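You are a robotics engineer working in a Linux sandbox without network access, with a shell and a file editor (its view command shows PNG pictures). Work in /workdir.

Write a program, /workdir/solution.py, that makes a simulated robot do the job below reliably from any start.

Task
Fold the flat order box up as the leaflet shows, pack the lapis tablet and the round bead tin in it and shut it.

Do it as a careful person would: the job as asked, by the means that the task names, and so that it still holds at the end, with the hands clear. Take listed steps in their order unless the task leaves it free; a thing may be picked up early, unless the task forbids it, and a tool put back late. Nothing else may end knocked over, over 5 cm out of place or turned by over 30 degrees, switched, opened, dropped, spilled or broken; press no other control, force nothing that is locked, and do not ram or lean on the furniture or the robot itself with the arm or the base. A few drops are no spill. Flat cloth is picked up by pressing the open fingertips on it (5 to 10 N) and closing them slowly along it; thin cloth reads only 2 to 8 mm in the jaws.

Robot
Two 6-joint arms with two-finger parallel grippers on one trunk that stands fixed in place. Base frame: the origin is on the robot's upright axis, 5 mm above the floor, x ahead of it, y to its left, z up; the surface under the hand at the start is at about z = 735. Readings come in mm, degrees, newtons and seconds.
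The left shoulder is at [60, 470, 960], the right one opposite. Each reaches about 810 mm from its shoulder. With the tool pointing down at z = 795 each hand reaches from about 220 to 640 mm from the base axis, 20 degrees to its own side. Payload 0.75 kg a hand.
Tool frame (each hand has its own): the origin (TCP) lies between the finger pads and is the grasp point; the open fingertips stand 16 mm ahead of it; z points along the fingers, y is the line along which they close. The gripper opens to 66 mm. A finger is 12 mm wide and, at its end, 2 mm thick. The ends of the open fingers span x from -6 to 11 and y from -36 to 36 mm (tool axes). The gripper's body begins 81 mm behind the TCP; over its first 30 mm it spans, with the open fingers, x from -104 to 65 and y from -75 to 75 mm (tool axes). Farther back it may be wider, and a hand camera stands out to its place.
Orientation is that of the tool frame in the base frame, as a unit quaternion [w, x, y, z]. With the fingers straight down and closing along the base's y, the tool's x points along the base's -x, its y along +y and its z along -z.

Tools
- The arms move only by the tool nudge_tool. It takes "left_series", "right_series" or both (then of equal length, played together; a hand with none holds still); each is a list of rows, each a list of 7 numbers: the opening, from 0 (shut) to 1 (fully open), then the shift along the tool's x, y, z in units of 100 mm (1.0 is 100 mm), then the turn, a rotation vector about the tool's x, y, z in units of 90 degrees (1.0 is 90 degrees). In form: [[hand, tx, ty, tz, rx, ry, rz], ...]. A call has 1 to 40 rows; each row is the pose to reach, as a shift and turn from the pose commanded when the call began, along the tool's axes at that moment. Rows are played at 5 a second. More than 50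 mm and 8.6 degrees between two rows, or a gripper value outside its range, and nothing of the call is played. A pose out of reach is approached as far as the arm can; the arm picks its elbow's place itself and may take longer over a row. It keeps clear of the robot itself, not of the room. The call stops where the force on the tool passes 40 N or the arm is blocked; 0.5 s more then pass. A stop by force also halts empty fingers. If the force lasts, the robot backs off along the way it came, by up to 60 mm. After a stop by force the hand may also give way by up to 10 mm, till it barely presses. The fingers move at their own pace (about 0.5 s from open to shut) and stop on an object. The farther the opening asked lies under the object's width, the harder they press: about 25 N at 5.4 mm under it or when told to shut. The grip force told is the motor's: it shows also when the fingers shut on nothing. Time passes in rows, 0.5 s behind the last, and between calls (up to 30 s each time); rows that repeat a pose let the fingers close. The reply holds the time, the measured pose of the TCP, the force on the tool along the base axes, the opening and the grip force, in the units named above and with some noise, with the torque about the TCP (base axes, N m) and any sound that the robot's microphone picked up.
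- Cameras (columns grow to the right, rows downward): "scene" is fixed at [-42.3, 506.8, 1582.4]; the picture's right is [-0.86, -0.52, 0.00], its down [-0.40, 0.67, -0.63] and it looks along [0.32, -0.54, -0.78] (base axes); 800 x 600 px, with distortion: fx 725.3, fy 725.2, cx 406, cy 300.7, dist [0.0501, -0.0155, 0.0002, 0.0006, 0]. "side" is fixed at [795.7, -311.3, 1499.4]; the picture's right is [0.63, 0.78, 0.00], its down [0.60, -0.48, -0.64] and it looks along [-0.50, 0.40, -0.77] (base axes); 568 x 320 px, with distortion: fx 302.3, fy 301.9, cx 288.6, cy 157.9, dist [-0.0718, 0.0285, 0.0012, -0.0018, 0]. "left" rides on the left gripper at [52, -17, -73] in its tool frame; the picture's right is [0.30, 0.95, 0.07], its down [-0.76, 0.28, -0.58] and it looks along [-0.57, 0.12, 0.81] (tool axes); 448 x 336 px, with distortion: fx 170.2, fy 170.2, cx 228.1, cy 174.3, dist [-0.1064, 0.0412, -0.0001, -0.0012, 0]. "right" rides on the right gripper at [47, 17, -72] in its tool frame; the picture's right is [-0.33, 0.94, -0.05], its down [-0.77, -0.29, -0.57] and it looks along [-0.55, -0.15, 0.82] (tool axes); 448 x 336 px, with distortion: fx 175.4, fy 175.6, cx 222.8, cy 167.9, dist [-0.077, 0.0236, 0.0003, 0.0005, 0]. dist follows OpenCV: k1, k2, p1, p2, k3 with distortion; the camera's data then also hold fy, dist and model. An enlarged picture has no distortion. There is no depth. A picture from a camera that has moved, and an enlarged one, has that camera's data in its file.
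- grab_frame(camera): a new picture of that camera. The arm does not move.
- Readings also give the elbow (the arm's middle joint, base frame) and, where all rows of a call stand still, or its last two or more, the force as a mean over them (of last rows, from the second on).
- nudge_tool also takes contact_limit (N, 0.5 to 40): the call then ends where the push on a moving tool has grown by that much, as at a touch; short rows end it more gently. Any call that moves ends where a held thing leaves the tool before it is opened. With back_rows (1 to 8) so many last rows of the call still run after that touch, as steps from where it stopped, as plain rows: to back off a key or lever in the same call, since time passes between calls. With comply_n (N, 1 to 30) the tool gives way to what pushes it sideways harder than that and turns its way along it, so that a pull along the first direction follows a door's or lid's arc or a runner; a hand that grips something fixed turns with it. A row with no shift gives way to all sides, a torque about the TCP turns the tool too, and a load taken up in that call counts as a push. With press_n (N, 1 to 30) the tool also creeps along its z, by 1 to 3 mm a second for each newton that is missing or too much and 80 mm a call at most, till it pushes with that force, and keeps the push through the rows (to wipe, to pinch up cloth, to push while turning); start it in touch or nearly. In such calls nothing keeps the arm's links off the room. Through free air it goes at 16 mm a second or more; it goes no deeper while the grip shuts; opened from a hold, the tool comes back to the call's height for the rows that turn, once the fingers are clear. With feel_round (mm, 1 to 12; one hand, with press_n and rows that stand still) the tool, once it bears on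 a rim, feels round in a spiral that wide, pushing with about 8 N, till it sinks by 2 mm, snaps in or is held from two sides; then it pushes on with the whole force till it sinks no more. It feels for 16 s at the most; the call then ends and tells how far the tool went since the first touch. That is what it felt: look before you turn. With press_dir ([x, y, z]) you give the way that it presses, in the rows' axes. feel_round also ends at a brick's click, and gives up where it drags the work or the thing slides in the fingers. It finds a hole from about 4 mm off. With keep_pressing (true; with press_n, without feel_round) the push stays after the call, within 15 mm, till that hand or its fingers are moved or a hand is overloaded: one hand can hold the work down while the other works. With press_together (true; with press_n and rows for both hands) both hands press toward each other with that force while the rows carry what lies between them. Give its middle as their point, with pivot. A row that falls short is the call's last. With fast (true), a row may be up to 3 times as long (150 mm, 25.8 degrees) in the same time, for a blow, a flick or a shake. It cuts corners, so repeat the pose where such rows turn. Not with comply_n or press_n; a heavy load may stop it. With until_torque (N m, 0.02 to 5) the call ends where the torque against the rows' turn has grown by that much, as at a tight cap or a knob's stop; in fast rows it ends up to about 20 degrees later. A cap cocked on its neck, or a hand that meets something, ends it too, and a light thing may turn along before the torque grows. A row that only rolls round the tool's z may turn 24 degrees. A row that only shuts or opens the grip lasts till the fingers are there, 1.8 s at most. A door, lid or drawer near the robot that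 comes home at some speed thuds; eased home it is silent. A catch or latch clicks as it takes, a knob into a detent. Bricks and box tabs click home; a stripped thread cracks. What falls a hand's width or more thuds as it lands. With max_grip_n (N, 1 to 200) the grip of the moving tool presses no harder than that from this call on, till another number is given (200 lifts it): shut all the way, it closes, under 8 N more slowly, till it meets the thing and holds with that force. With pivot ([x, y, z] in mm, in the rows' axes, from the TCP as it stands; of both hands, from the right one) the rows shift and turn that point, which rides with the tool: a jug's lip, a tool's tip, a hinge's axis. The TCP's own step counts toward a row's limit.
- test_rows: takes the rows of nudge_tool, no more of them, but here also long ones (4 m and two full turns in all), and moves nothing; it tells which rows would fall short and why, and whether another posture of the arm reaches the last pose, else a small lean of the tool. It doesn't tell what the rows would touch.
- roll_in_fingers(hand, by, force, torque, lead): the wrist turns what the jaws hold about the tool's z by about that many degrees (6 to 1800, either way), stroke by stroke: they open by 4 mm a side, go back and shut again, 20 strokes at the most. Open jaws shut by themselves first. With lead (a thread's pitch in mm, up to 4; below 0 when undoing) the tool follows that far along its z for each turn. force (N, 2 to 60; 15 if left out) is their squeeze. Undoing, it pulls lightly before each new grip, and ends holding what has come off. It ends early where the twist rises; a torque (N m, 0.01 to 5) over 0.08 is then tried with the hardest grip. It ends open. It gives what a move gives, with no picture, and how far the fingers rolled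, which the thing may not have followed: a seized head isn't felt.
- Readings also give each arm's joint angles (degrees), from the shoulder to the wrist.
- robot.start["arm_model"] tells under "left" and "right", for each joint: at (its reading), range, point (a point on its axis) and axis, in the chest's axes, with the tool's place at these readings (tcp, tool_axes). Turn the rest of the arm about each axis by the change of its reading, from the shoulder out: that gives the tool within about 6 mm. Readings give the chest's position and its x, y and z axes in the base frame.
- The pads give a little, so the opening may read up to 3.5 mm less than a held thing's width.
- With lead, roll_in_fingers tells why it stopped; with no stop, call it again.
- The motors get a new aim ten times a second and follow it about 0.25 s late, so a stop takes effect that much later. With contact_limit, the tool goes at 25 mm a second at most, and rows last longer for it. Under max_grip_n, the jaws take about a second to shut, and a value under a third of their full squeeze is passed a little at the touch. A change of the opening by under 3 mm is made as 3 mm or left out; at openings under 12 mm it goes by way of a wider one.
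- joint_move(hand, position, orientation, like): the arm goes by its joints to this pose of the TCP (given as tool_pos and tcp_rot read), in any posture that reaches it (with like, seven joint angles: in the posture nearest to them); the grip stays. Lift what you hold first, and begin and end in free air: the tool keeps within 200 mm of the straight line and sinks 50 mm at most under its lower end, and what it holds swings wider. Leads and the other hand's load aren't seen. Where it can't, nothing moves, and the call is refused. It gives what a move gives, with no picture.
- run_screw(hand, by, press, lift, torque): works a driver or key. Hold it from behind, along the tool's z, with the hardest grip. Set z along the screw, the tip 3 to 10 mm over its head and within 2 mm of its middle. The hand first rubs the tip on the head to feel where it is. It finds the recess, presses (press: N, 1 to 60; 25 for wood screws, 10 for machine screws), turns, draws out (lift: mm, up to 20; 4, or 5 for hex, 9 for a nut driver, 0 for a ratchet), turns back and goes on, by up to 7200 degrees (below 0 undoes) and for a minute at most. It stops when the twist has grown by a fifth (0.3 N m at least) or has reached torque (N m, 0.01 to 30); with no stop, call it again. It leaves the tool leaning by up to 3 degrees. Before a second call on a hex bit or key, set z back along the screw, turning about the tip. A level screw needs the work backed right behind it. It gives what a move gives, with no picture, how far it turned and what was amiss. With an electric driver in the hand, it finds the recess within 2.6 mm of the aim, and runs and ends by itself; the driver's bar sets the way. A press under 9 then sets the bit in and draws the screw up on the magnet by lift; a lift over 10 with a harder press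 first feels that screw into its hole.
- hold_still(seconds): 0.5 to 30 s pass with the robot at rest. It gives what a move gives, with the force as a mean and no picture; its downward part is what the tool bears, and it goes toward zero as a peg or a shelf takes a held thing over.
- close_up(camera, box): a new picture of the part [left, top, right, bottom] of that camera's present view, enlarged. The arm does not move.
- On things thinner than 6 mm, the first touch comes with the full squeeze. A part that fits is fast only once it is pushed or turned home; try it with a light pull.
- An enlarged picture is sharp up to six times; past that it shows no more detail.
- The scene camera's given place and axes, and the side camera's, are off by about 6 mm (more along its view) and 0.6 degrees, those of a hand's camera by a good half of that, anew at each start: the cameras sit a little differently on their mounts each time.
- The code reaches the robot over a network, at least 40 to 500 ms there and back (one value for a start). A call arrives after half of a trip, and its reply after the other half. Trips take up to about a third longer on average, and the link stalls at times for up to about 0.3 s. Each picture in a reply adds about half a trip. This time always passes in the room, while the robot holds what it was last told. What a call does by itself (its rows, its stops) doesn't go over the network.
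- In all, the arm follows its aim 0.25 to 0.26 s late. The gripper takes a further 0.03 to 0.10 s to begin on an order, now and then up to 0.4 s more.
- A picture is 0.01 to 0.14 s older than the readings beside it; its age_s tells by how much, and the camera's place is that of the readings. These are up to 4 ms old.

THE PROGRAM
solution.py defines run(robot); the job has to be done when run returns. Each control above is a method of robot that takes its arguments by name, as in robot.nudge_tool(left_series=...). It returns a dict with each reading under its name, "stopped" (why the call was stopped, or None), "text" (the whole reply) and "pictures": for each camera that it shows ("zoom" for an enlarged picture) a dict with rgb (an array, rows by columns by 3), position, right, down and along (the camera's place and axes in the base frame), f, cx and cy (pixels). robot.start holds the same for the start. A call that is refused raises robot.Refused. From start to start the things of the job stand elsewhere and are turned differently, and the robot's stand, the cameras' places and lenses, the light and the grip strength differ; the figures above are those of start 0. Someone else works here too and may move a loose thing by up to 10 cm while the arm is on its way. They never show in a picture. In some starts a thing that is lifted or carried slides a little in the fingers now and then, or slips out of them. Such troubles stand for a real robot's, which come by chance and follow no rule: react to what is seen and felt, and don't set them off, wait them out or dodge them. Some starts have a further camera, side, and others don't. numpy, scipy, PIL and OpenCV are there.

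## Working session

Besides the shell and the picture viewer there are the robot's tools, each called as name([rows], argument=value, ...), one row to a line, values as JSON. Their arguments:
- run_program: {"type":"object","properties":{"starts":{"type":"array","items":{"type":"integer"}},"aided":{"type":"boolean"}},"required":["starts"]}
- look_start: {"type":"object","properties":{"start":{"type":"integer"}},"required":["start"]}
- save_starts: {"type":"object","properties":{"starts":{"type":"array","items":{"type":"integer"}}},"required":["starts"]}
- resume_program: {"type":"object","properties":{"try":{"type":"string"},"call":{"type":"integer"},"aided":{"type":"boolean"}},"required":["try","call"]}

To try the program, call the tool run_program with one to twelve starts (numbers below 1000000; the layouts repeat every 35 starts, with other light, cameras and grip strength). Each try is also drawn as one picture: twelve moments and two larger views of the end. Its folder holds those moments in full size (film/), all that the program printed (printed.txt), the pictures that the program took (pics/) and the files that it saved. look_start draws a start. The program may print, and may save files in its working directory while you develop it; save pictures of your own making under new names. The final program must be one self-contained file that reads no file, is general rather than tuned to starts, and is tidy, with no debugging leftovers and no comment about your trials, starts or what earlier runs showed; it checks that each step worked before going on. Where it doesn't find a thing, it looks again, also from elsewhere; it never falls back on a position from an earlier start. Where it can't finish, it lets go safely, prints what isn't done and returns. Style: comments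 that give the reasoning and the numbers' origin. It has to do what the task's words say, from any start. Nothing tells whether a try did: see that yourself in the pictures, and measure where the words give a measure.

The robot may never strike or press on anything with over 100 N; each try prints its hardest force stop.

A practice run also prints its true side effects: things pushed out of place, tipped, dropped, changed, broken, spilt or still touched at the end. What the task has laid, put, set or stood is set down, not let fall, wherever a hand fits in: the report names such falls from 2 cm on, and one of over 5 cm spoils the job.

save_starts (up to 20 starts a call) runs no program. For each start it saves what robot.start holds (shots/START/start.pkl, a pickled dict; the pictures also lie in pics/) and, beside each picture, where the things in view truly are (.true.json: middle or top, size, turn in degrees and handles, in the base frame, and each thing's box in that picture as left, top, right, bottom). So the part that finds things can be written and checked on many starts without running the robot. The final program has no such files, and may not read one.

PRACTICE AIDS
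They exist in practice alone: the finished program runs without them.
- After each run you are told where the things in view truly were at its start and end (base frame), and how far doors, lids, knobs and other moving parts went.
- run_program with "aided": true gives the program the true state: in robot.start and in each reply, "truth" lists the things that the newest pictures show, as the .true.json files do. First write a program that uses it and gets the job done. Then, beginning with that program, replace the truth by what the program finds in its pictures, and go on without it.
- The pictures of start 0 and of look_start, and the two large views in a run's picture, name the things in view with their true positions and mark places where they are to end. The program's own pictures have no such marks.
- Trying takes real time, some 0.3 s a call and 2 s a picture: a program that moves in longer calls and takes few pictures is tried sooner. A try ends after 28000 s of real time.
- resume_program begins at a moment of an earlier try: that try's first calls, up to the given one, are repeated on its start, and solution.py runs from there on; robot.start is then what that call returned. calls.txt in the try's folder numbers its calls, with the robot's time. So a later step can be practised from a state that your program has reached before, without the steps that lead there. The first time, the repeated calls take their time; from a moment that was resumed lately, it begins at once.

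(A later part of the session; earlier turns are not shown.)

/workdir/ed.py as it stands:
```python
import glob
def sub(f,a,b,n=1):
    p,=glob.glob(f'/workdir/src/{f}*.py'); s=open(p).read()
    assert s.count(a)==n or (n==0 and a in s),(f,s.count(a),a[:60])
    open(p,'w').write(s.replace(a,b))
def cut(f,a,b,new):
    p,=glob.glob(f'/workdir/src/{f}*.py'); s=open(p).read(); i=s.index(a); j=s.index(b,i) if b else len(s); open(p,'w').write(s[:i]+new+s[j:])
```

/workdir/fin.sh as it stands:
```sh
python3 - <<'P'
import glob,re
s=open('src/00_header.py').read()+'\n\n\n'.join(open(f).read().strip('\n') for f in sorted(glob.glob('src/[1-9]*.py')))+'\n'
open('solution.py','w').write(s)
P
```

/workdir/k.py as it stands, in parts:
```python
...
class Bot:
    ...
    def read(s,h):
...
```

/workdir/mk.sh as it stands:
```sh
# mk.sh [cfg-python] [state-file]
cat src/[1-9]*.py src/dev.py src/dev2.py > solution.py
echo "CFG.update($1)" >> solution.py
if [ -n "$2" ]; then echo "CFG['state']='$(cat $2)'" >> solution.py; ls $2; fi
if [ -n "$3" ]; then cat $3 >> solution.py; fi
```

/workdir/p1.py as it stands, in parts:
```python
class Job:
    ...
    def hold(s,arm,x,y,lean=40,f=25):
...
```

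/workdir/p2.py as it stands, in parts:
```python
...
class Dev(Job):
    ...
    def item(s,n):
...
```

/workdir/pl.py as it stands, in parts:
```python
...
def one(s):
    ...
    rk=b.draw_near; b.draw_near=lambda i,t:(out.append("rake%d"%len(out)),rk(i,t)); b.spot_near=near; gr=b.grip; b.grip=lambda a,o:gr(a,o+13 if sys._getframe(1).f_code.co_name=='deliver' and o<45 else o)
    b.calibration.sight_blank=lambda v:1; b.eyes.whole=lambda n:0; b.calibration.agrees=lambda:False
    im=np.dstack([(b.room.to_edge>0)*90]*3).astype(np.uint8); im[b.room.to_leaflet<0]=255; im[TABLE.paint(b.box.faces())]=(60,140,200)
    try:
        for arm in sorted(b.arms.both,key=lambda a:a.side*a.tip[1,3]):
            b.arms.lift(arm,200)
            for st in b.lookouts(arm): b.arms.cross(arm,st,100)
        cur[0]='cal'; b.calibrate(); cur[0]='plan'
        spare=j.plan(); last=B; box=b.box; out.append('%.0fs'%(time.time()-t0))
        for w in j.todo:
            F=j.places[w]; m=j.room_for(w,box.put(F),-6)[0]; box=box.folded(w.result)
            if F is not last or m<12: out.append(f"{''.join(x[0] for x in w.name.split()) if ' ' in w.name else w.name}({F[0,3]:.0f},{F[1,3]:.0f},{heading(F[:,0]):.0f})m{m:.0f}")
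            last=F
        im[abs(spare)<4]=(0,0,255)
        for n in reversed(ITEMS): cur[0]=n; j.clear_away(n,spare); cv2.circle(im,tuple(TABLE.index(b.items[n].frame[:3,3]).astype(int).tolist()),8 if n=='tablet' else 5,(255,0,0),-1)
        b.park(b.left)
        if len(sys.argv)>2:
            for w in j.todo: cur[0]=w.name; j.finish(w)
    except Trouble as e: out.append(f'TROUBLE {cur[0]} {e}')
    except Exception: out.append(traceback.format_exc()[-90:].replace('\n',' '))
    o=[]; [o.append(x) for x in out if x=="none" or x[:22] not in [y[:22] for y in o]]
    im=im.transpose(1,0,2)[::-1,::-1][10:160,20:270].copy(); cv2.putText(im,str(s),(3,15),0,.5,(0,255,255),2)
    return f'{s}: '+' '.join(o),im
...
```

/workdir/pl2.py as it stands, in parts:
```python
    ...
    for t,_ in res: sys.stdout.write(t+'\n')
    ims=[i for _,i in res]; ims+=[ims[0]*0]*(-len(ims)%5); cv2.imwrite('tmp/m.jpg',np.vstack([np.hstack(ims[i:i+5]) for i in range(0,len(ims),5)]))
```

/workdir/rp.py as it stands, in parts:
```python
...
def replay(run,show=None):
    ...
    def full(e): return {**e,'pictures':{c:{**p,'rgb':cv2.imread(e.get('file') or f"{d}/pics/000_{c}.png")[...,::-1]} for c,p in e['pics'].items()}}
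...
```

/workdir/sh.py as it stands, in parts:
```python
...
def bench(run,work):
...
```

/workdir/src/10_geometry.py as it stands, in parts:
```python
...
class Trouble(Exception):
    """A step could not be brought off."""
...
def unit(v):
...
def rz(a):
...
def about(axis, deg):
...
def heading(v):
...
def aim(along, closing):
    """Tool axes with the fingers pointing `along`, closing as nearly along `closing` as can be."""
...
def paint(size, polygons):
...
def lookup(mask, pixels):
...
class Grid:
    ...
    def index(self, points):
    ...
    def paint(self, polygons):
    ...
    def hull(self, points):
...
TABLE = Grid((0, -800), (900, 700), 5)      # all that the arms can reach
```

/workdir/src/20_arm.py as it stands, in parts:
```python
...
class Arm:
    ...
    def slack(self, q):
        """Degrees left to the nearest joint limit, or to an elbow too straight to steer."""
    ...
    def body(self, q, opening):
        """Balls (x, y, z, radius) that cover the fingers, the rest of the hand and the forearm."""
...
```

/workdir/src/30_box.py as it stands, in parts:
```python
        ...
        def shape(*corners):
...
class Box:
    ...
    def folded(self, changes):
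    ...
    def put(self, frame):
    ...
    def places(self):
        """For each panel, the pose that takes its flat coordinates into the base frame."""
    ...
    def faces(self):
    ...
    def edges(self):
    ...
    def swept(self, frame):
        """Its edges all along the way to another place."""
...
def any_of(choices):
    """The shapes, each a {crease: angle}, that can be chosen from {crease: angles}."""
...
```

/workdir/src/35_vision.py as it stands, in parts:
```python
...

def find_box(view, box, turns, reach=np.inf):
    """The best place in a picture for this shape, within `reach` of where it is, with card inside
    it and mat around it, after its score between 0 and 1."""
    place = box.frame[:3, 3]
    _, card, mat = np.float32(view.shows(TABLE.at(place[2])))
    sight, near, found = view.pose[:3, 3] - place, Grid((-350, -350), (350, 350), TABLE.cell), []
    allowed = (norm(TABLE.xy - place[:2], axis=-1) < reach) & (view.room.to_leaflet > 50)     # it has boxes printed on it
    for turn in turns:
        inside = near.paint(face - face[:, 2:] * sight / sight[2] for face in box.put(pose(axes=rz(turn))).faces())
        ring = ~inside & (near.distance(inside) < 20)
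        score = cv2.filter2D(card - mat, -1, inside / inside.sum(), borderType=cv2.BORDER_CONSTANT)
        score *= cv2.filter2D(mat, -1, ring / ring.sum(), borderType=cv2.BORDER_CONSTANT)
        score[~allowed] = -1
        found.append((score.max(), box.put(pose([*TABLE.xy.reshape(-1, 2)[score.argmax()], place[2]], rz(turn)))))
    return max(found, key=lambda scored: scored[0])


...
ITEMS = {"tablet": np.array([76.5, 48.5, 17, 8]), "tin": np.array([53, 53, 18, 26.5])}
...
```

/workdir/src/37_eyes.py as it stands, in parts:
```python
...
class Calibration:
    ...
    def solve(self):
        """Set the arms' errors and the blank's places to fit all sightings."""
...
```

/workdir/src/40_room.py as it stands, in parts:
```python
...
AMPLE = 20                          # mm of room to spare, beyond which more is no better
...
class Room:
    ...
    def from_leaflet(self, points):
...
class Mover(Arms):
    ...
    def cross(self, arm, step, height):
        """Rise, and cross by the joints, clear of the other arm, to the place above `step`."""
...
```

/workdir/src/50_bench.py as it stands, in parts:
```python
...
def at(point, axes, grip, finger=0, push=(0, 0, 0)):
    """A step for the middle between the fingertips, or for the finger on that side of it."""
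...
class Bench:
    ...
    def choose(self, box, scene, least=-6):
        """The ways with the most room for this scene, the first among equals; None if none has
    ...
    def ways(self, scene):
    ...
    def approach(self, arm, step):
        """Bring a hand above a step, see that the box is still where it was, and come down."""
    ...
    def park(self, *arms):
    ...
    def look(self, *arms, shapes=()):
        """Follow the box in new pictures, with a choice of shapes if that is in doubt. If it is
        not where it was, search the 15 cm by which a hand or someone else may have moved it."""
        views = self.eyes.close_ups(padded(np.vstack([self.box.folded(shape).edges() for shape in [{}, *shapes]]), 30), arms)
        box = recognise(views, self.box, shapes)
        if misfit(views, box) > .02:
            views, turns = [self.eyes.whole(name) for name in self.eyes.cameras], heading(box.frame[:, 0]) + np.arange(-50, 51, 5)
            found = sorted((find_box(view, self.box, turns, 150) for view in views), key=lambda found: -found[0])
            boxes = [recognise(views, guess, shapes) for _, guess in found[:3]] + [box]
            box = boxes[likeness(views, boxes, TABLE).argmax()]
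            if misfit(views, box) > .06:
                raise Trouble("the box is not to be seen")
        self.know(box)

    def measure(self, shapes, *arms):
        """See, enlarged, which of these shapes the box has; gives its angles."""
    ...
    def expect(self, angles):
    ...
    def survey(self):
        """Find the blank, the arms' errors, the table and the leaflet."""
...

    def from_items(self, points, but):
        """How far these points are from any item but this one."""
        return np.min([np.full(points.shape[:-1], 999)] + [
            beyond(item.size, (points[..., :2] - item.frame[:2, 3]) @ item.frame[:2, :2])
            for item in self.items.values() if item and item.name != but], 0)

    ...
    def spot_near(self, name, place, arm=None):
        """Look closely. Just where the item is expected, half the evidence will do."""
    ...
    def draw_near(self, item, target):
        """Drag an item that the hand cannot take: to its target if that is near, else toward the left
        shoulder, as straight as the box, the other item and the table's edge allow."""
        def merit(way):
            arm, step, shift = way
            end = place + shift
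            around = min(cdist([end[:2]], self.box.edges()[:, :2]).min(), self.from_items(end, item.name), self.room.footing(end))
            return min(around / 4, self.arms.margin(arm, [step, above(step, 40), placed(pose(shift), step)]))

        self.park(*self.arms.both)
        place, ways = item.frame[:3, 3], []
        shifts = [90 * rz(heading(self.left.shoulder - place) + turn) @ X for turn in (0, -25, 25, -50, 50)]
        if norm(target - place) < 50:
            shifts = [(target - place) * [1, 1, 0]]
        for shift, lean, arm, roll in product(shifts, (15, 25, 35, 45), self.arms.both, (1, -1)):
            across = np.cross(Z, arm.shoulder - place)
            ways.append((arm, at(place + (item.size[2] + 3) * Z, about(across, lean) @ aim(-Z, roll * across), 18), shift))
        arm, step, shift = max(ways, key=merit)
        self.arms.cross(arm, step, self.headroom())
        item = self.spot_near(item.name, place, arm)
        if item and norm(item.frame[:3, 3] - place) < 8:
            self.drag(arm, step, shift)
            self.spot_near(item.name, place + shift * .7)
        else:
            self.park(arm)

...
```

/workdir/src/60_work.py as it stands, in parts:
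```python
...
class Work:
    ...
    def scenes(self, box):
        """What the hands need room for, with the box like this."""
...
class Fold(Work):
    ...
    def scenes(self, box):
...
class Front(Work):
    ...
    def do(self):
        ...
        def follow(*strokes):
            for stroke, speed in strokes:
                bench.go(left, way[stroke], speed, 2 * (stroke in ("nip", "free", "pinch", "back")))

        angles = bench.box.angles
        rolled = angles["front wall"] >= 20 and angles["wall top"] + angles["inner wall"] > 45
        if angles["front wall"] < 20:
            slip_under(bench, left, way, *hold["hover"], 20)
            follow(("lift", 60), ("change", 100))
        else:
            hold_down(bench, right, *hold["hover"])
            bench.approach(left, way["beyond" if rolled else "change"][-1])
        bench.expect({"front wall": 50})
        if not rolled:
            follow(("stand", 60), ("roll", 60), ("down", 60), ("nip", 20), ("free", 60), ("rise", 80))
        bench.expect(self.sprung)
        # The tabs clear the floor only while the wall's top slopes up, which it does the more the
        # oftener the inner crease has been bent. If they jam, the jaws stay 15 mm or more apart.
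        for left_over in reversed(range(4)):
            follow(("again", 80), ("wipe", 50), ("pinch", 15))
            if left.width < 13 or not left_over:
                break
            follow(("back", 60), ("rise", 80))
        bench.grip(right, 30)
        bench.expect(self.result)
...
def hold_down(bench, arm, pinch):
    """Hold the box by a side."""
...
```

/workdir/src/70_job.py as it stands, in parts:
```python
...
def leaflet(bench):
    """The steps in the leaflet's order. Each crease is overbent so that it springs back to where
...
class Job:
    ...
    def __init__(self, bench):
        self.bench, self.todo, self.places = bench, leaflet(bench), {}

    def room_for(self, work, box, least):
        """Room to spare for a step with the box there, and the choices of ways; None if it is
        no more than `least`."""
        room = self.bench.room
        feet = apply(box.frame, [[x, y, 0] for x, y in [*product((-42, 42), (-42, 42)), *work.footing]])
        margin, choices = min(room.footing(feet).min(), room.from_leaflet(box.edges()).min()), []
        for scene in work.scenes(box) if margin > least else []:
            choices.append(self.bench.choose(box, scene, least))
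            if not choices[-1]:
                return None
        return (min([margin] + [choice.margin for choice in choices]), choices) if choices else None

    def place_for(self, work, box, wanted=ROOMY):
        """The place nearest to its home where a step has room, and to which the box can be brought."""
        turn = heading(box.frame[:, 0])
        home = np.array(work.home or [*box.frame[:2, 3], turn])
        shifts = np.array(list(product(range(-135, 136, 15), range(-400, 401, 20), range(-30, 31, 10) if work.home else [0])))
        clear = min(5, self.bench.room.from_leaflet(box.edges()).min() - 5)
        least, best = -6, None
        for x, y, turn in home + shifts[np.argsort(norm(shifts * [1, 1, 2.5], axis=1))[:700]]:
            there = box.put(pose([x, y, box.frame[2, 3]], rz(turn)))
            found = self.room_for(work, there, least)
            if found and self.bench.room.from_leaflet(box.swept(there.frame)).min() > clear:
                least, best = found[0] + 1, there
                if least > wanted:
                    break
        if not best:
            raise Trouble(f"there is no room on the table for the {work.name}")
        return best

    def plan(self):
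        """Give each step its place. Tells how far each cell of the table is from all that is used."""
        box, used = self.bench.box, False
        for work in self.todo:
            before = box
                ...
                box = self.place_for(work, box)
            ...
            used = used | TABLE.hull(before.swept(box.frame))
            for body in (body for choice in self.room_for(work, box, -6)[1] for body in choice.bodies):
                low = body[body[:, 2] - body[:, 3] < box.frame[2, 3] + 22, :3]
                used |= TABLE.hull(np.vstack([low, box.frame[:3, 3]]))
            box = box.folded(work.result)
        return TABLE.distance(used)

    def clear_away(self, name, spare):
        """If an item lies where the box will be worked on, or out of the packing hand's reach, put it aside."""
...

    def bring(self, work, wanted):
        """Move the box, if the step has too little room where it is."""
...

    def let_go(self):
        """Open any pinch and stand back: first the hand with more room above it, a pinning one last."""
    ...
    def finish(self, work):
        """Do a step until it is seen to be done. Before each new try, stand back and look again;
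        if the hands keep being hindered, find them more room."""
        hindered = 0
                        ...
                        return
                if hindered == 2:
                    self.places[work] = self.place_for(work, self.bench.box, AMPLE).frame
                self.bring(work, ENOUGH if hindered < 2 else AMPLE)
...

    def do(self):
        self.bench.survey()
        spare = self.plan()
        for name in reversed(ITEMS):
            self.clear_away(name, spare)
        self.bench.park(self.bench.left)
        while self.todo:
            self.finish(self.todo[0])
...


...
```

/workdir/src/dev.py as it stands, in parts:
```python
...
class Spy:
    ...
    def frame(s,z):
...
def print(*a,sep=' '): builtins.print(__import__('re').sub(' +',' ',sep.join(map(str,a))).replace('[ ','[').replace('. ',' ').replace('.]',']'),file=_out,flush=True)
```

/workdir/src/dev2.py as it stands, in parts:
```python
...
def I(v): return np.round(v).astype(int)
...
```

```bash
cd /workdir && export OMP_NUM_THREADS=1 OPENBLAS_NUM_THREADS=1 && python3 - <<'P'
from ed import *
sub('35','''def find_box(view, box, turns, reach=np.inf):
    """The best place in a picture for this shape, within `reach` of where it is, with card inside
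    it and mat around it, after its score between 0 and 1."""''','''def find_box(view, box, turns, allowed=True):
    """The best of the table's allowed places for this shape in a picture, with card inside it and
    mat around it, after its score between 0 and 1."""''')
sub('35','''    allowed = (norm(TABLE.xy - place[:2], axis=-1) < reach) & (view.room.to_leaflet > 50)     # it has boxes printed on it
''','')
sub('35','''        score[~allowed] = -1
''','''        score = np.where(allowed, score, -1)
''')
sub('50','''        not where it was, search the 15 cm by which a hand or someone else may have moved it."""''','''        not where it was, search the 15 cm by which a hand or someone else may have moved it, but
        not the leaflet, which has boxes printed on it."""''')
sub('50','''            found = sorted((find_box(view, self.box, turns, 150) for''','''            allowed = (norm(TABLE.xy - self.box.frame[:2, 3], axis=-1) < 150) & (self.room.to_leaflet > 50)
            found = sorted((find_box(view, self.box, turns, allowed) for''')
P
cat src/15_hand.py; cat src/20_arm.py
```

```text
# ---------------------------------------------------------------- the hands

# A finger is a wedge, 9.7 by 2 mm at its tip. Per mm back from there, its half width, its
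# thickness and the gap at its inner face grow by this much, and its middle drifts by this much
# along the tool's x (measured in pictures of it).
FINGER_WIDENS, FINGER_THICKENS, FINGER_GAP, FINGER_DRIFT = .275, .34, .09, -.075


def on_finger(side, opening, across, through, back):
    """A finger's point, `across` its width (-1 to 1) and `through` its thickness (0 to 1)."""
    grown = np.minimum(back, 65)
    y = opening / 2 + FINGER_GAP * grown + through * (2 + FINGER_THICKENS * grown)
    return np.stack([across * (4.85 + FINGER_WIDENS * grown) + FINGER_DRIFT * grown, side * y, -back], -1)


def balls(xs, ys, zs, radius):
    return [(x, y, z, radius) for x in xs for y in ys for z in zs]


# The rest of a hand as balls that cover it, from the fingertips (measured in pictures of it).
HAND_BODY = np.array(balls((-29, -4, 21), range(-69, 70, 23), [-96], 12)     # the fingers' rail
                     + balls((-22, -4), (-15, 15), [-124], 26)               # motor
                     + balls([-4], [0], (-165, -205), 34)                    # wrist
                     + balls((-97, -70), (-11, 11), [-131], 25)              # housing on the back
                     + balls((30, 50), (-17, 17), [-100], 15))               # camera


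@lru_cache(None)
def hand_balls(opening):
    """The whole hand as balls; the first eight are the fingers."""
    back = np.array([8, 22, 42, 64])
    return np.vstack([np.column_stack([on_finger(side, opening, 0, .5, back), 4 + FINGER_WIDENS * back])
                      for side in (1, -1)] + [HAND_BODY])


# ---------------------------------------------------------------- the arms

TIP = pose([4, 0, 16])      # every pose in this program is that of the fingertips, not the TCP
OPEN = 66.0
ROW_UNITS = np.repeat([100., 90.], 3)
# Link lengths, from the joint points in arm_model: the upper arm is cranked 60 by 300.
UPPER, CRANK = np.hypot(60, 300), np.degrees(np.arctan2(60, 300))
FOREARM, HAND = 300.0, 200.0
TOOL_AT_ZERO = np.array([[0, 0, 1.], [0, 1, 0], [-1, 0, 0]])
# A joint rests off its command by SAG degrees per N m of weight, give or take the PLAY that
# friction holds it in (measured as reading minus command; the rest is learnt while moving).
SAG = np.array([.26, .175, .11, .55, .43, 1.6])
PLAY = np.array([.21, .6, .48, .2, .27, .25])
PLAY_PER_NM = np.array([0, .07, 0, 0, 0, 0])

# A point of a path: the fingertips' pose, the opening (None keeps it) and a force to bear on with.
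Step = namedtuple("Step", "pose grip push", defaults=(None, np.zeros(3)))


class Arm:
    """One arm's kinematics, with the errors between command, reading and true pose."""

    def __init__(self, name, start):
        model = start["arm_model"][name]
        self.name = name
        self.side = 1 if name == "left" else -1
        self.shoulder = np.add(model["point"][1], [0, 0, start["chest position"][2]])
        self.limits = np.delete(model["range"], 2, 0)
        self.offset = np.zeros(6)       # true joint angle minus reading
        self.flex = np.zeros(6)         # more of that, per N m of weight
        self.way = np.zeros(6)          # which way each joint last turned, -1 to 1
        self.learnt = np.zeros((2, 6))  # what SAG and PLAY miss, turning down and turning up
        self.update(start)
        self.sent = self.q
        self.goal = self.tip
        self.grip = self.width
        self.push = np.zeros(3)
        self.free = True
        self.in_step = False            # whether `sent` is known, or only guessed from the reading

    def update(self, reply):
        w, *xyz = reply[self.name + "_tcp_rot"]
        axes = Rotation.from_quat([*xyz, w]).as_matrix()
        self.read = pose(reply[self.name + "_tool_pos"], axes) @ TIP
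        # The pose is steadier than the angles told; these only pick the wrist's posture.
        told = np.delete(reply[self.name + "_joint angles"], 2)
        told[[0, 3, 5]] *= -self.side
        self.q = self.solve(self.read, told)
        self.width = reply[self.name + "_grip_width"]
        self.force = np.array(reply[self.name + "_wrist_force"])

    def chain(self, q):
        """Fingertip pose, elbow, wrist and the six joint axes."""
        waist = rz(q[0])
        elbow = self.shoulder + waist @ ry(q[1] + CRANK) @ Z * UPPER
        fore = waist @ ry(q[1] + q[2] - 90) @ rx(q[3])
        wrist = elbow + fore[:, 0] * FOREARM
        hand = fore @ ry(q[4]) @ rx(q[5])
        axes = np.array([Z, waist[:, 1], waist[:, 1], fore[:, 0], fore[:, 1], hand[:, 0]])
        return pose(wrist + hand[:, 0] * HAND, hand @ TOOL_AT_ZERO) @ TIP, elbow, wrist, axes

    def forward(self, q):
        return self.chain(q)[0]

    def tcp(self, q):
        return self.forward(q) @ inv(TIP)

    def solve(self, T, like=None):
        """Joint angles for a pose; out of reach, those of the stretched arm."""
        w = apply(T, -TIP[:3, 3] - HAND * Z) - self.shoulder
        d = np.clip(norm(w), 50, UPPER + FOREARM - .01)
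        q0 = heading(w)
        q1 = heading([w[2], norm(w[:2])]) - CRANK - np.degrees(
            np.arccos((UPPER ** 2 + d * d - FOREARM ** 2) / (2 * UPPER * d)))
        q2 = CRANK + np.degrees(np.arccos((d * d - UPPER ** 2 - FOREARM ** 2) / (2 * UPPER * FOREARM)))
        W = (rz(q0) @ ry(q1 + q2 - 90)).T @ T[:3, :3] @ TOOL_AT_ZERO.T
        q = np.array([q0, q1, q2, heading([-W[2, 0], W[1, 0]]),
                      np.degrees(np.arccos(np.clip(W[0, 0], -1, 1))), heading([W[0, 2], W[0, 1]])])
        flipped = wrap(q * [1, 1, 1, 1, -1, 1] + [0, 0, 0, 180, 0, 180])
        if like is not None and abs(flipped - like).sum() < abs(q - like).sum():
            return flipped
        return q

    def slack(self, q):
        """Degrees left to the nearest joint limit, or to an elbow too straight to steer."""
        return min((q - self.limits[:, 0]).min(), (self.limits[:, 1] - q).min(), q[2] - CRANK - 10)

    def body(self, q, opening):
        """Balls (x, y, z, radius) that cover the fingers, the rest of the hand and the forearm."""
        T, elbow, wrist, _ = self.chain(q)
        hand = hand_balls(round(opening))
        forearm = np.linspace([*wrist, 36], [*elbow, 42], 7)
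        return np.vstack([np.column_stack([apply(T, hand[:, :3]), hand[:, 3]]), forearm])

    def weight(self, q):
        """Torque of the links' weight on each joint, N m (rough masses: only its shape matters)."""
        T, elbow, wrist, axes = self.chain(q)
        places = np.array([self.shoulder, self.shoulder, elbow, wrist, wrist, wrist])
        torque = np.zeros(6)
        for kg, centre, borne_by in ((.8, .3 * self.shoulder + .7 * elbow, 2), (.75, (elbow + wrist) / 2, 3),
                                     (.9, apply(T, [-16, 0, -136]), 6)):
            lever = (centre - places) / 1000
            torque[:borne_by] += (9.81 * kg * (lever[:, 0] * axes[:, 1] - lever[:, 1] * axes[:, 0]))[:borne_by]
        return torque

    def torque(self, q, force):
        """Joint torques, N m, that make the fingertips bear on with this force."""
        T, elbow, wrist, axes = self.chain(q)
        places = np.array([self.shoulder, self.shoulder, elbow, wrist, wrist, wrist])
        return (np.cross(T[:3, 3] - places, force) * axes).sum(1) / 1000

    def true_pose(self, q):
        return self.forward(q + self.offset + self.flex * self.weight(q))

    @property
    def tip(self):
        return self.true_pose(self.q)

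    def reading_for(self, T, like=None):
        q = self.solve(T, like)
        return q - self.offset - self.flex * self.weight(q)

    def lag(self, q, way):
        """Reading minus command for joints that came to rest turning that way."""
        load = self.weight(q)
        learnt = (self.learnt[0] * (1 - way) + self.learnt[1] * (1 + way)) / 2
        return SAG * load - way * (PLAY + PLAY_PER_NM * abs(load)) + learnt

    def learn(self, rate):
        miss = np.clip(self.q - self.sent - self.lag(self.q, self.way), -.6, .6)
        self.learnt[0] += rate * miss * (self.way < -.9)
        self.learnt[1] += rate * miss * (self.way > .9)
        self.learnt = np.clip(self.learnt, -1.5, 1.5)


class Arms:
    """Moves both arms through true fingertip poses, ahead of their sag and friction."""

    def __init__(self, robot):
        self.robot = robot
        self.left, self.right = self.both = Arm("left", robot.start), Arm("right", robot.start)
        self.clicks = 0

    def other(self, arm):
        return self.left if arm is self.right else self.right

    def call(self, tool, **arguments):
        try:
            reply = getattr(self.robot, tool)(**arguments)
        except self.robot.Refused as refusal:
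            for arm in self.both:
                arm.goal = arm.tip
            raise Trouble(f"a move was refused: {refusal}") from refusal
        for arm in self.both:
            arm.update(reply)
        self.clicks += reply["text"].count("click")
        return reply

    def swing(self, arm, T):
        """Go by the joints, through free air. This also tells us the command anew."""
        q = arm.reading_for(T)
        way = np.sign(q - arm.q)
        sent = q - arm.lag(q, way)
        tcp = arm.tcp(sent)
        like = np.insert(sent, 2, 0)
        like[[0, 4, 6]] *= -arm.side
        self.call("joint_move", hand=arm.name, position=tcp[:3, 3].tolist(), like=like.tolist(),
                  orientation=np.roll(Rotation.from_matrix(tcp[:3, :3]).as_quat(), 1).tolist())
        arm.way, arm.sent, arm.goal, arm.in_step = way, sent, T, True

    def move(self, paths, speed=120, free=True, rest=0, **options):
        """Follow {arm: [Step or pose, ...]} at `speed` mm/s; lists of equal length go in step.
        `free` says that the hands end in the air, so the joints' lag can be learnt from them."""
        legs = {arm: [p if isinstance(p, Step) else Step(p) for p in (path if isinstance(path, list) else [path])]
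                for arm, path in paths.items()}
        rows = {arm: [] for arm in legs}
        state = {arm: (Step(arm.goal, arm.grip, arm.push), arm.way,
                       arm.q if arm.free else arm.reading_for(arm.goal, arm.q)) for arm in legs}
        for k in range(max(map(len, legs.values()))):
            ends = {arm: leg[min(k, len(leg) - 1)] for arm, leg in legs.items()}
            spans = {arm: between(state[arm][0].pose, ends[arm].pose) for arm in legs}
            # Five rows a second. A degree of turn counts as 4 mm, what it moves the wrist by,
            # and a newton as 1 mm, what the arm gives under it.
            length = max(max(norm(s[:3]), 4 * norm(s[3:]), norm(ends[arm].push - state[arm][0].push))
                         for arm, s in spans.items())
            count = int(length * 5 / speed + .9) or 1
            for arm, end in ends.items():
                begin, way, q = state[arm]
                end = end._replace(grip=begin.grip) if end.grip is None else end
                for t in np.arange(1, count + 1) / count:
                    before, q = q, arm.reading_for(begin.pose @ small(spans[arm] * t), q)
                    if arm.slack(q) < 2:
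                        raise Trouble(f"the {arm.name} arm cannot reach {q.round()}")
                    way = np.clip(way + (q - before) / .04, -1, 1)
                    push = begin.push + (end.push - begin.push) * t
                    extra = SAG * arm.torque(q, push) if push.any() else 0
                    if end.push.any():
                        way = way * np.minimum(1, abs(q - before) / .02)   # at rest, friction needs no help
                    rows[arm].append((q - arm.lag(q, way) + extra, begin.grip + (end.grip - begin.grip) * t))
                state[arm] = end, way, q
        for arm in legs:
            rows[arm] += rows[arm][-1:] * rest
            (arm.goal, arm.grip, arm.push), arm.way, _ = state[arm]
            arm.free = free
        done = self.play(rows, options)
        if done and free:
            for arm in legs:
                arm.learn(.5)
        return done

    def play(self, rows, options):
        """Send joint-space rows as nudges, halving any that pass 50 mm or 8.6 degrees."""
        todo = [{arm: (arm.tcp(q), grip) for arm, (q, grip) in zip(rows, row)} for row in zip(*rows.values())]
        while todo:
            first = last = {arm: (arm.tcp(arm.sent), arm.grip) for arm in self.both}
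            series = []
            while todo and len(series) < 40:
                steps = {arm: between(last[arm][0], T) for arm, (T, _) in todo[0].items()}
                if any(norm(s[:3]) > 49 or norm(s[3:]) > 8.3 for s in steps.values()):
                    todo.insert(0, {arm: (last[arm][0] @ small(s / 2), todo[0][arm][1]) for arm, s in steps.items()})
                    continue
                last = todo.pop(0)
                series.append({arm: [min(grip / OPEN, 1), *(between(first[arm][0], T) / ROW_UNITS).tolist()]
                               for arm, (T, grip) in last.items()})
                if any(norm(row[4:]) > 1.3 for row in series[-1].values()):
                    break       # a rotation vector wraps round at half a turn
            reply = self.call("nudge_tool", **options,
                              **{arm.name + "_series": [row[arm] for row in series] for arm in last})
            for arm, (T, _) in last.items():
                arm.sent = arm.solve(T @ TIP, arm.q)
            if reply["stopped"] or "short by" in reply["text"]:
                for arm in self.both:
                    arm.sent, arm.in_step = arm.q - arm.lag(arm.q, 0 * arm.way), False
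                let_go = re.search(r"row (\d+).*left the tool", reply["text"])
                if not let_go:
                    for arm in self.both:
                        arm.goal, arm.push = arm.tip, np.zeros(3)
                    return False
                # Card that gives way in the jaws stops a call like a lost load, and slackens both
                # hands. Go on: whoever carries something checks the grip afterwards.
                left = [{arm: (first[arm][0] @ small(row[1:] * ROW_UNITS), row[0] * OPEN) for arm, row in both.items()}
                        for both in series[int(let_go[1]) - 1:]]
                todo = [{**first, **row} for row in left + todo]
        return True

    def settle(self, arm, within=1.0):
        """Repeat the goal until the fingertips read that near to it."""
        for _ in range(4):
            if norm(between(arm.tip, arm.goal)[:3]) < within:
                break
            self.move({arm: arm.goal})
```

```bash
cd /workdir && export OMP_NUM_THREADS=1 OPENBLAS_NUM_THREADS=1 && cat > x8.py <<'P'
from rp import *
b,V=replay('088_start56'); room=b.room
for place in ([692,-57],[680,40],[660,-20],[700,100]):
  place=np.r_[place,room.table]; print(place,'leaflet',room.from_leaflet(place))
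  for arm in b.arms.both:
    for back in (0,16):
      o=[]
      for lean in (35,45,52,58,64):
        across=np.cross(Z,arm.shoulder-place); best=[]
        for roll in (1,-1):
            st=at(place+21*Z+back*unit((arm.shoulder-place)*[1,1,0]),about(across,lean)@aim(-Z,roll*across),18)
            q=arm.solve(st.pose); body=arm.body(q,18); z,r=body.T[2:]
            best.append(I([2*(arm.slack(q)-5),2*(q[4]-10),(room.from_leaflet(body[:,:3])-r).min(),2*(z-r-room.table)[8:].min()]).tolist())
        o.append(max(best,key=lambda x:x[3]))
      print('  ',arm.name,back,*o)
im=np.dstack([(b.room.to_edge>0)*90]*3).astype(np.uint8); im[b.room.to_leaflet<0]=255; im[TABLE.paint(b.box.faces())]=(60,140,200); cv2.circle(im,tuple(TABLE.index([692,-57]).astype(int).tolist()),5,(255,0,0),-1)
cv2.imwrite('tmp/m.jpg',np.hstack([im.transpose(1,0,2)[::-1,::-1][:180],cv2.resize(cv2.imread('runs/088_start56/pics/000_scene.png'),(240,180))]))
P
python3 x8.py
```

```text
088_start56 0f0f1101211112 [-2 -1  1] -0.2 [-4  0] [1 5] [([1.05, 1.01], 0), ([1.07, 1.0], 0), ([1.05, 1.07], 0), ([1.03, 1.04], 0)]
[692. -57. 749.] leaflet 29.5
   left 0 [-29, 88, 104, 121] [-33, 63, 76, 90] [-36, 46, 63, 65] [-40, 31, 57, 42] [-43, 15, 48, 19]
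   left 16 [-29, 88, 104, 121] [-33, 63, 76, 88] [-36, 46, 63, 62] [-40, 30, 57, 39] [-44, 14, 48, 14]
   right 0 [-29, 87, -6, 119] [-33, 63, -17, 83] [-12, 19, -12, 56] [-7, -5, -16, 33] [-20, -13, -16, 10]
   right 16 [-29, 87, -6, 119] [-8, 37, -11, 83] [-1, 7, -11, 56] [1, -15, -11, 33] [-20, -5, -11, 10]
[680.  40. 749.] leaflet 125.406982421875
   left 0 [-29, 87, 130, 119] [-30, 60, 118, 83] [-11, 18, 118, 56] [-7, -6, 118, 33] [-20, -13, 119, 10]
   left 16 [-29, 87, 130, 119] [-8, 36, 127, 83] [-1, 7, 131, 56] [1, -15, 131, 33] [-20, -5, 131, 10]
   right 0 [-29, 88, 46, 121] [-33, 63, 37, 88] [-36, 46, 31, 62] [-40, 30, 25, 38] [-44, 14, 18, 13]
   right 16 [-29, 87, 46, 120] [-33, 63, 37, 86] [-37, 45, 31, 59] [-40, 30, 25, 34] [-31, 0, 20, 10]
[660. -20. 749.] leaflet 70.40699005126953
   left 0 [-29, 87, 105, 120] [-33, 63, 80, 85] [-37, 45, 65, 57] [-23, 11, 65, 33] [-19, -13, 65, 10]
   left 16 [-29, 87, 105, 120] [-33, 63, 80, 83] [-15, 22, 79, 56] [-10, -3, 79, 33] [-20, -16, 79, 10]
   right 0 [-29, 87, 28, 119] [-20, 49, 18, 83] [-8, 15, 22, 56] [-5, -9, 27, 33] [-20, -11, 24, 10]
   right 16 [-29, 87, 28, 119] [-4, 33, 32, 83] [2, 4, 32, 56] [3, -17, 32, 33] [-20, -2, 29, 10]
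[700. 100. 749.] leaflet 181.468994140625
   left 0 [-29, 87, 157, 119] [-8, 37, 162, 83] [-1, 7, 168, 56] [1, -15, 173, 33] [-20, -5, 173, 10]
   left 16 [-18, 76, 162, 118] [3, 26, 172, 83] [7, -1, 179, 56] [-20, -17, 182, 33] [-20, 3, 182, 10]
   right 0 [-29, 88, 66, 122] [-32, 64, 59, 93] [-36, 46, 55, 70] [-39, 31, 53, 49] [-42, 16, 46, 28]
   right 16 [-29, 88, 66, 122] [-32, 64, 59, 91] [-36, 46, 55, 67] [-39, 31, 50, 46] [-43, 15, 46, 24]
```

View /workdir/tmp/m.jpg

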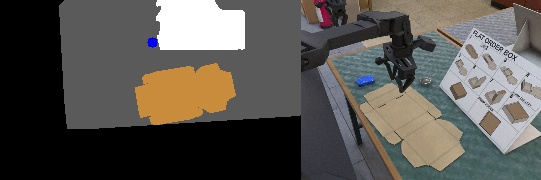

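```bash
cd /workdir && export OMP_NUM_THREADS=1 OPENBLAS_NUM_THREADS=1 && python3 - <<'P'
from ed import *
sub('50','''        for shift, lean, arm, roll in product(shifts, (15, 25, 35, 45), self.arms.both, (1, -1)):
            across = np.cross(Z, arm.shoulder - place)
            ways.append((arm, at(place + (item.size[2] + 3) * Z, about(across, lean) @ aim(-Z, roll * across), 18), shift))
''','''        # The arm reaches farthest with the hand leaning far, on the item's near half.
        reaches = (15, 0, 18), (25, 0, 18), (35, 0, 18), (45, 0, 18), (45, 12, 0), (52, 12, 0)
        for shift, (lean, nearer, grip), arm in product(shifts, reaches, self.arms.both):
            back = unit((arm.shoulder - place) * [1, 1, 0])
            axes = about(np.cross(Z, back), lean) @ aim(-Z, np.cross(Z, back))
            ways += [(arm, at(place + (item.size[2] + 3) * Z + nearer * back, axes @ rz(roll), grip), shift)
                     for roll in ((0, 180) if grip else range(0, 360, 45))]
''')
sub('70','''        self.bench, self.todo, self.places = bench, leaflet(bench), {}
''','''        self.bench, self.todo, self.places = bench, leaflet(bench), {}
        self.to_items = np.full(TABLE.xy.shape[:2], 999.)       # they are no obstacle until they are put aside

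    def clearance(self, points):
        """How far these points of the box are from the other things on the table."""
        return min(self.bench.room.from_leaflet(points).min(), lookup(self.to_items, TABLE.index(points)).min())
''')
sub('70','''room.from_leaflet(box.edges()).min()), []
        for scene in work.scenes(box) if margin > least else []:
            choices.append(self.bench.choose(box, scene, least))
            if not choices[-1]:
                return None
        return (min([margin] + [choice.margin for choice in choices]), choices) if choices else None
''','''self.clearance(box.edges())), []
        for scene in work.scenes(box):
            choice = margin > least and self.bench.choose(box, scene, least)
            if not choice:
                return None
            hands += [body[body[:, 2] - body[:, 3] < room.table + 22] for body in choice.bodies]
            low = np.vstack(hands)
            margin = (lookup(self.to_items, TABLE.index(low)) - low[:, 3]).min(initial=min(margin, choice.margin))
        return (margin, hands) if margin > least else None
''')
sub('70','margin, choices = min(room.footing','margin, hands = min(room.footing')
sub('70','''"""Room to spare for a step with the box there, and the choices of ways; None if it is
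        no more than `least`."""''','''"""Room to spare for a step with the box there, and where each hand comes as low as the
        items are high; None if it is no more than `least`."""''')
sub('70','clear = min(5, self.bench.room.from_leaflet(box.edges()).min() - 5)','clear = min(5, self.clearance(box.edges()) - 5)')
sub('70','self.bench.room.from_leaflet(box.swept(there.frame)).min() > clear','self.clearance(box.swept(there.frame)) > clear')
sub('70','''            for body in (body for choice in self.room_for(work, box, -6)[1] for body in choice.bodies):
                low = body[body[:, 2] - body[:, 3] < box.frame[2, 3] + 22, :3]
                used |= TABLE.hull(np.vstack([low, box.frame[:3, 3]]))
''','''            for hand in self.room_for(work, box, -6)[1]:
                used |= TABLE.hull(np.vstack([hand[:, :3], box.frame[:3, 3]]))
''')
sub('70','''        self.bench.survey()
        spare = self.plan()
        for name in reversed(ITEMS):
            self.clear_away(name, spare)
        self.bench.park(self.bench.left)
''','''        self.bench.survey()
        self.make_room()
''')
sub('70','''    def bring(self''','''    def make_room(self):
        """Plan the work and put the items out of its way. On a cramped table it has to go round them."""
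        spare = self.plan()
        for name in reversed(ITEMS):
            try:
                self.clear_away(name, spare)
            except Trouble as trouble:
                print(f"{name}: {trouble}")
                self.let_go()
                self.clear_away(name, spare)
        self.bench.park(self.bench.left)
        self.to_items = self.bench.from_items(TABLE.xy)
        if self.to_items[spare < 0].min() < AMPLE:
            self.plan()

    def bring(self''')
sub('50','def from_items(self, points, but):','def from_items(self, points, but=None):')
sub('60','''            follow(("lift", 60), ("change", 100))
        else:
            hold_down(bench, right, *hold["hover"])
            bench.approach(left, way["beyond" if rolled else "change"][-1])
        bench.expect({"front wall": 50})
''','''            follow(("lift", 60), ("change", 100))
            bench.expect({"front wall": 50})
            if bench.measure(any_of({"front wall": (0, 25, 50)}), left) == [0]:
                raise Trouble("the finger did not get under it")
        else:
            hold_down(bench, right, *hold["hover"])
            bench.approach(left, way["beyond" if rolled else "change"][-1])
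            bench.expect({"front wall": 50})
''')
s=open('pl.py').read()
a=s.index("        spare=j.plan(); last=B"); e=s.index("        if len(sys.argv)>2:")
s=s[:a]+'''        pl=j.plan
        def plan():
            spare=pl(); last=B; box=b.box; out.append('PLAN%.0fs'%(time.time()-t0))
            for w in j.todo:
                F=j.places[w]; m=j.room_for(w,box.put(F),-6)[0]; box=box.folded(w.result)
                if F is not last or m<12: out.append(f"{''.join(x[0] for x in w.name.split()) if ' ' in w.name else w.name}({F[0,3]:.0f},{F[1,3]:.0f},{heading(F[:,0]):.0f})m{m:.0f}")
                last=F
            im[abs(spare)<4]=(0,0,255); return spare
        j.plan=plan; j.make_room()
        for n in ITEMS: cv2.circle(im,tuple(TABLE.index(b.items[n].frame[:3,3]).astype(int).tolist()),8 if n=='tablet' else 5,(255,0,0),-1)
'''+s[e:]
open('pl.py','w').write(s)
P
sed -n 18,62p src/70_job.py; python3 pl.py "[28,21]" 1
```

```text
            Pack(bench), Shut(bench)]


class Job:
    """Takes the box through the leaflet's steps, each at a place where the hands have room for it."""

    def __init__(self, bench):
        self.bench, self.todo, self.places = bench, leaflet(bench), {}
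        self.to_items = np.full(TABLE.xy.shape[:2], 999.)       # they are no obstacle until they are put aside

    def clearance(self, points):
        """How far these points of the box are from the other things on the table."""
        return min(self.bench.room.from_leaflet(points).min(), lookup(self.to_items, TABLE.index(points)).min())

    def room_for(self, work, box, least):
        """Room to spare for a step with the box there, and where each hand comes as low as the
        items are high; None if it is no more than `least`."""
        room = self.bench.room
        feet = apply(box.frame, [[x, y, 0] for x, y in [*product((-42, 42), (-42, 42)), *work.footing]])
        margin, hands = min(room.footing(feet).min(), self.clearance(box.edges())), []
        for scene in work.scenes(box):
            choice = margin > least and self.bench.choose(box, scene, least)
            if not choice:
                return None
            hands += [body[body[:, 2] - body[:, 3] < room.table + 22] for body in choice.bodies]
            low = np.vstack(hands)
            margin = (lookup(self.to_items, TABLE.index(low)) - low[:, 3]).min(initial=min(margin, choice.margin))
        return (margin, hands) if margin > least else None

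    def place_for(self, work, box, wanted=ROOMY):
        """The place nearest to its home where a step has room, and to which the box can be brought."""
        turn = heading(box.frame[:, 0])
        home = np.array(work.home or [*box.frame[:2, 3], turn])
        shifts = np.array(list(product(range(-135, 136, 15), range(-400, 401, 20), range(-30, 31, 10) if work.home else [0])))
        clear = min(5, self.clearance(box.edges()) - 5)
        least, best = -6, None
        for x, y, turn in home + shifts[np.argsort(norm(shifts * [1, 1, 2.5], axis=1))[:700]]:
            there = box.put(pose([x, y, box.frame[2, 3]], rz(turn)))
            found = self.room_for(work, there, least)
            if found and self.clearance(box.swept(there.frame)) > clear:
                least, best = found[0] + 1, there
                if least > wanted:
                    break
        if not best:
            raise Trouble(f"there is no room on the table for the {work.name}")
28: R tab1 tin3 PLAN8s fs(284,-176,-40)m10 ns(415,10,0)m14 bw(435,92,0)m18 nw(450,112,-10)m11 packing(402,62,16)m16 rake9 PLAN23s ns(415,-10,0)m13 fw(385,10,0)m12 bw(420,72,0)m18 nw(420,92,-10)m8 flap(420,72,0)m18
21: R tab2 tin3 PLAN6s fs(411,-121,11)m11 ns(415,10,0)m14 fw(405,112,0)m20 packing(372,82,16)m20 rake8 rake9
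```

```bash
cd /workdir && export OMP_NUM_THREADS=1 OPENBLAS_NUM_THREADS=1 && cat dry.py | head -70
```

```text
# dry run of solution.py with drawn pictures: catches python errors
import sys,numpy as np,cv2,fake,geo,time
n=int(sys.argv[1]); G={'__name__':'sol'}; exec(compile(open('solution.py').read(),'solution.py','exec'),G); globals().update({k:v for k,v in G.items() if k not in('print','__name__','G')})
SAG[:]=0;PLAY[:]=0;PLAY_PER_NM[:]=0
T=geo.truth(n); c,R,th=geo.frame(T); W=dict(box=Box(pose(c-1.5*Z,R)),held=None); z=c[2]-1.5
IT={k:pose([*T[t]['centre'][:2],z],rz(T[t]['yaw'])) for k,t in(('tablet','lapis tablet'),('tin','round bead tin'))}
know=Bench.know
def k2(b,box):
    know(b,box)
    if sys._getframe(1).f_code.co_name not in('look','measure','adopt_calibration'): W['box']=box
Bench.know=k2
rk=Bench.draw_near
def r2(b,i,t): rk(b,i,t); IT[i.name][:2,3]+=75*unit((b.left.shoulder-i.frame[:3,3])[:2]); b.items[i.name]=None
Bench.draw_near=r2
class F(fake.Fake):
    def nudge_tool(s,**k):
        r=fake.Fake.nudge_tool(s,**k); tip=s.getp('left')@TIP; w=k['left_series'][-1][0]*66 if 'left_series' in k else None
        if W['held']: IT[W['held'][0]]=tip@W['held'][1]
        if w is not None:
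            W['held']=None
            for m,Fm in IT.items():
                if norm((Fm-tip)[:3,3])<12 and 25<w<ITEMS[m][1]: W['held']=m,inv(tip)@Fm; r['left_grip_width']=ITEMS[m][1]-1
        return r
    def grab_frame(s,camera,box=None):
        p=dict(s.start['pictures'][camera]); P=told_pose(p); H,Wd=p['rgb'].shape[:2]
        if camera in s.arms: P=s.getp(camera)@s.mount[camera]; p.update(position=P[:3,3],right=P[:3,0],down=P[:3,1],along=P[:3,2])
        if box: k=min(640/(box[2]-box[0]),640/(box[3]-box[1])); p.update(f=p['f']*k,fy=p['f']*k,cx=(p['cx']-box[0])*k,cy=(p['cy']-box[1])*k,dist=None); Wd,H=int((box[2]-box[0])*k),int((box[3]-box[1])*k)
        p['rgb']=im=np.full((H,Wd,3),120,np.uint8); v=View(Camera('x',p,None),p,None,None)
        def poly(q,col):
            q=np.vstack([np.linspace(a,b,12) for a,b in zip(q,np.roll(q,-1,0))]); cv2.fillPoly(im,[np.int32(v.pixels(q)*16)],col,cv2.LINE_AA,4)
        poly([[180,-800,z],[900,-800,z],[900,520,z],[180,520,z]],(70,110,95)); poly([[680,c[1]-100,z],[680,c[1]+100,z],[740,c[1]+100,z+270],[740,c[1]-100,z+270]],(230,)*3); poly([[680,c[1]-100,z],[680,c[1]+100,z],[820,c[1]+100,z],[820,c[1]-100,z]],(230,)*3)
        for f in W['box'].faces(): poly(f,(186,160,134))
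        for m,Fm in IT.items():
            sz=ITEMS[m]; d=np.array([[cos(a),sin(a)] for a in range(5,360,30)]); o=d*sz[3]+np.sign(d)*(sz[:2]/2-sz[3])
            for h in(0,8,17): poly(apply(Fm,np.c_[o,[h]*len(o)]),(50,50,130))
        if camera in s.arms:
            for sd in(1,-1): cv2.fillConvexPoly(im,cv2.convexHull(np.int32(16*v.pixels(apply(s.getp(camera)@TIP,[on_finger(sd,s.r[camera+'_grip_width'],a,b,d) for a in(1,-1) for b in(0,1) for d in(0,50)])))),(30,)*3,cv2.LINE_AA,4)
        s.np+=1
        s.r['text']='stops so click' if W['box'].angles['inner wall']>50 else ''
        return {'pictures':{'zoom' if box else camera:p},'text':''}
    close_up=grab_frame
f=F(n); f.np=0; exec(open('src/devhand.py').read(),G); f.G=G; f.arms={h:Arm(h,f.start) for h in('left','right')}; f.mount={h:inv(f.getp(h))@told_pose(f.start['pictures'][h]) for h in f.arms}; f.r['pictures']={}
if 'CFG' in G: G['CFG'].update(state=None,extra=None,film=()); del f.start['truth']
G['run'](f); print('pictures',f.np)
if 'CFG' in G: print(open('out.txt').read().replace('\n',' | '))
```

```bash
cd /workdir && export OMP_NUM_THREADS=1 OPENBLAS_NUM_THREADS=1 && python3 - <<'P'
from ed import *
sub('70','''        self.to_items = np.full(TABLE.xy.shape[:2], 999.)       # they are no obstacle until they are put aside
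''','''        self.to_items = None
''')
sub('70','''        spare = self.plan()
        for name in reversed(ITEMS):
            try:''','''        self.to_items = np.full(TABLE.xy.shape[:2], 999.)
        spare = self.plan()
        for name in reversed(ITEMS):
            try:''')
sub('70','''        """Do a step until it is seen to be done. Before each new try, stand back and look again;
        if the hands keep being hindered, find them more room."""''','''        """Do a step until it is seen to be done. Before each new try, stand back and look again. After
        two, see whether an item has come into the way, and find more room for hands that were hindered."""''')
sub('70','''                if hindered == 2:
''','''                if again == 2 and not isinstance(work, (Pack, Shut)):
                    for item in filter(None, list(self.bench.items.values())):
                        self.bench.spot_near(item.name, item.frame[:3, 3])
                    self.make_room()
                if hindered == 2:
''')
P
bash fin.sh; (timeout 500 python3 dry.py 21 > tmp/d21.txt 2>&1 &) ; timeout 500 python3 dry.py 7 2>&1 | tail -8; sleep 20; tail -8 tmp/d21.txt
```

```text
The box is folded, packed and shut.
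pictures 243
back wall: not in place yet
The box is folded, packed and shut.
pictures 286
```

```bash
cd /workdir && export OMP_NUM_THREADS=1 OPENBLAS_NUM_THREADS=1 && timeout 570 python3 pl.py "range(30)" 1 > tmp/pl.txt; sed -E 's/ [a-z]+\([-0-9,]+\)m(1[0-9]|20)//g; s/ tab[0-5] tin[0-5]//' tmp/pl.txt | cut -c1-200
```

```text
0: R PLAN9s
1: R PLAN14s rake9
2: R PLAN5s
3: R PLAN12s
4: PLAN5s
5: R PLAN14s
6: PLAN10s
7: R PLAN5s
8: R PLAN25s
9: R tab6 tin8 PLAN5s
10: PLAN5s
11: R tab4 tin6 PLAN8s rake8 rake9
12: R PLAN6s
13: R PLAN6s
14: R PLAN6s
15: R PLAN8s
16: PLAN5s
17: R PLAN8s rake8
18: PLAN5s
19: R PLAN6s
20: PLAN9s
21: R PLAN6s rake8 rake9
22: R tab1 tin8 PLAN6s
23: PLAN5s fs(401,-142,-17)m8
24: PLAN6s
25: R PLAN7s
26: PLAN13s
27: PLAN5s rake8
28: R PLAN8s rake9 PLAN23s nw(420,92,-10)m8
29: PLAN8s
```

```bash
cd /workdir; bash mk.sh "fix=0" && OMP_NUM_THREADS=1 timeout 500 python3 dry.py 3 2>&1 | tail -3 | cut -c1-600
```

```text
pictures 254
40 survey: True0f2f3222231011121  | 145 Ls: to[393 -129]-34 True0f6f4111221001111000121010 m87  | 191 Rs: to[411 11]0 m86  | 219 Rb: m90  | 246 Lb: m90  | 273 Rf: m80  | 300 Lf: m80  | 353 F: m50  | 381 Bk: m26,0  | 425 Lw: to[404 111]0 m57  | 457 Rw: m56  | 489 Fl: m88  | 549 packing:  | 600 Lid: m88,88  | end 0 s cpu 71 | 
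```

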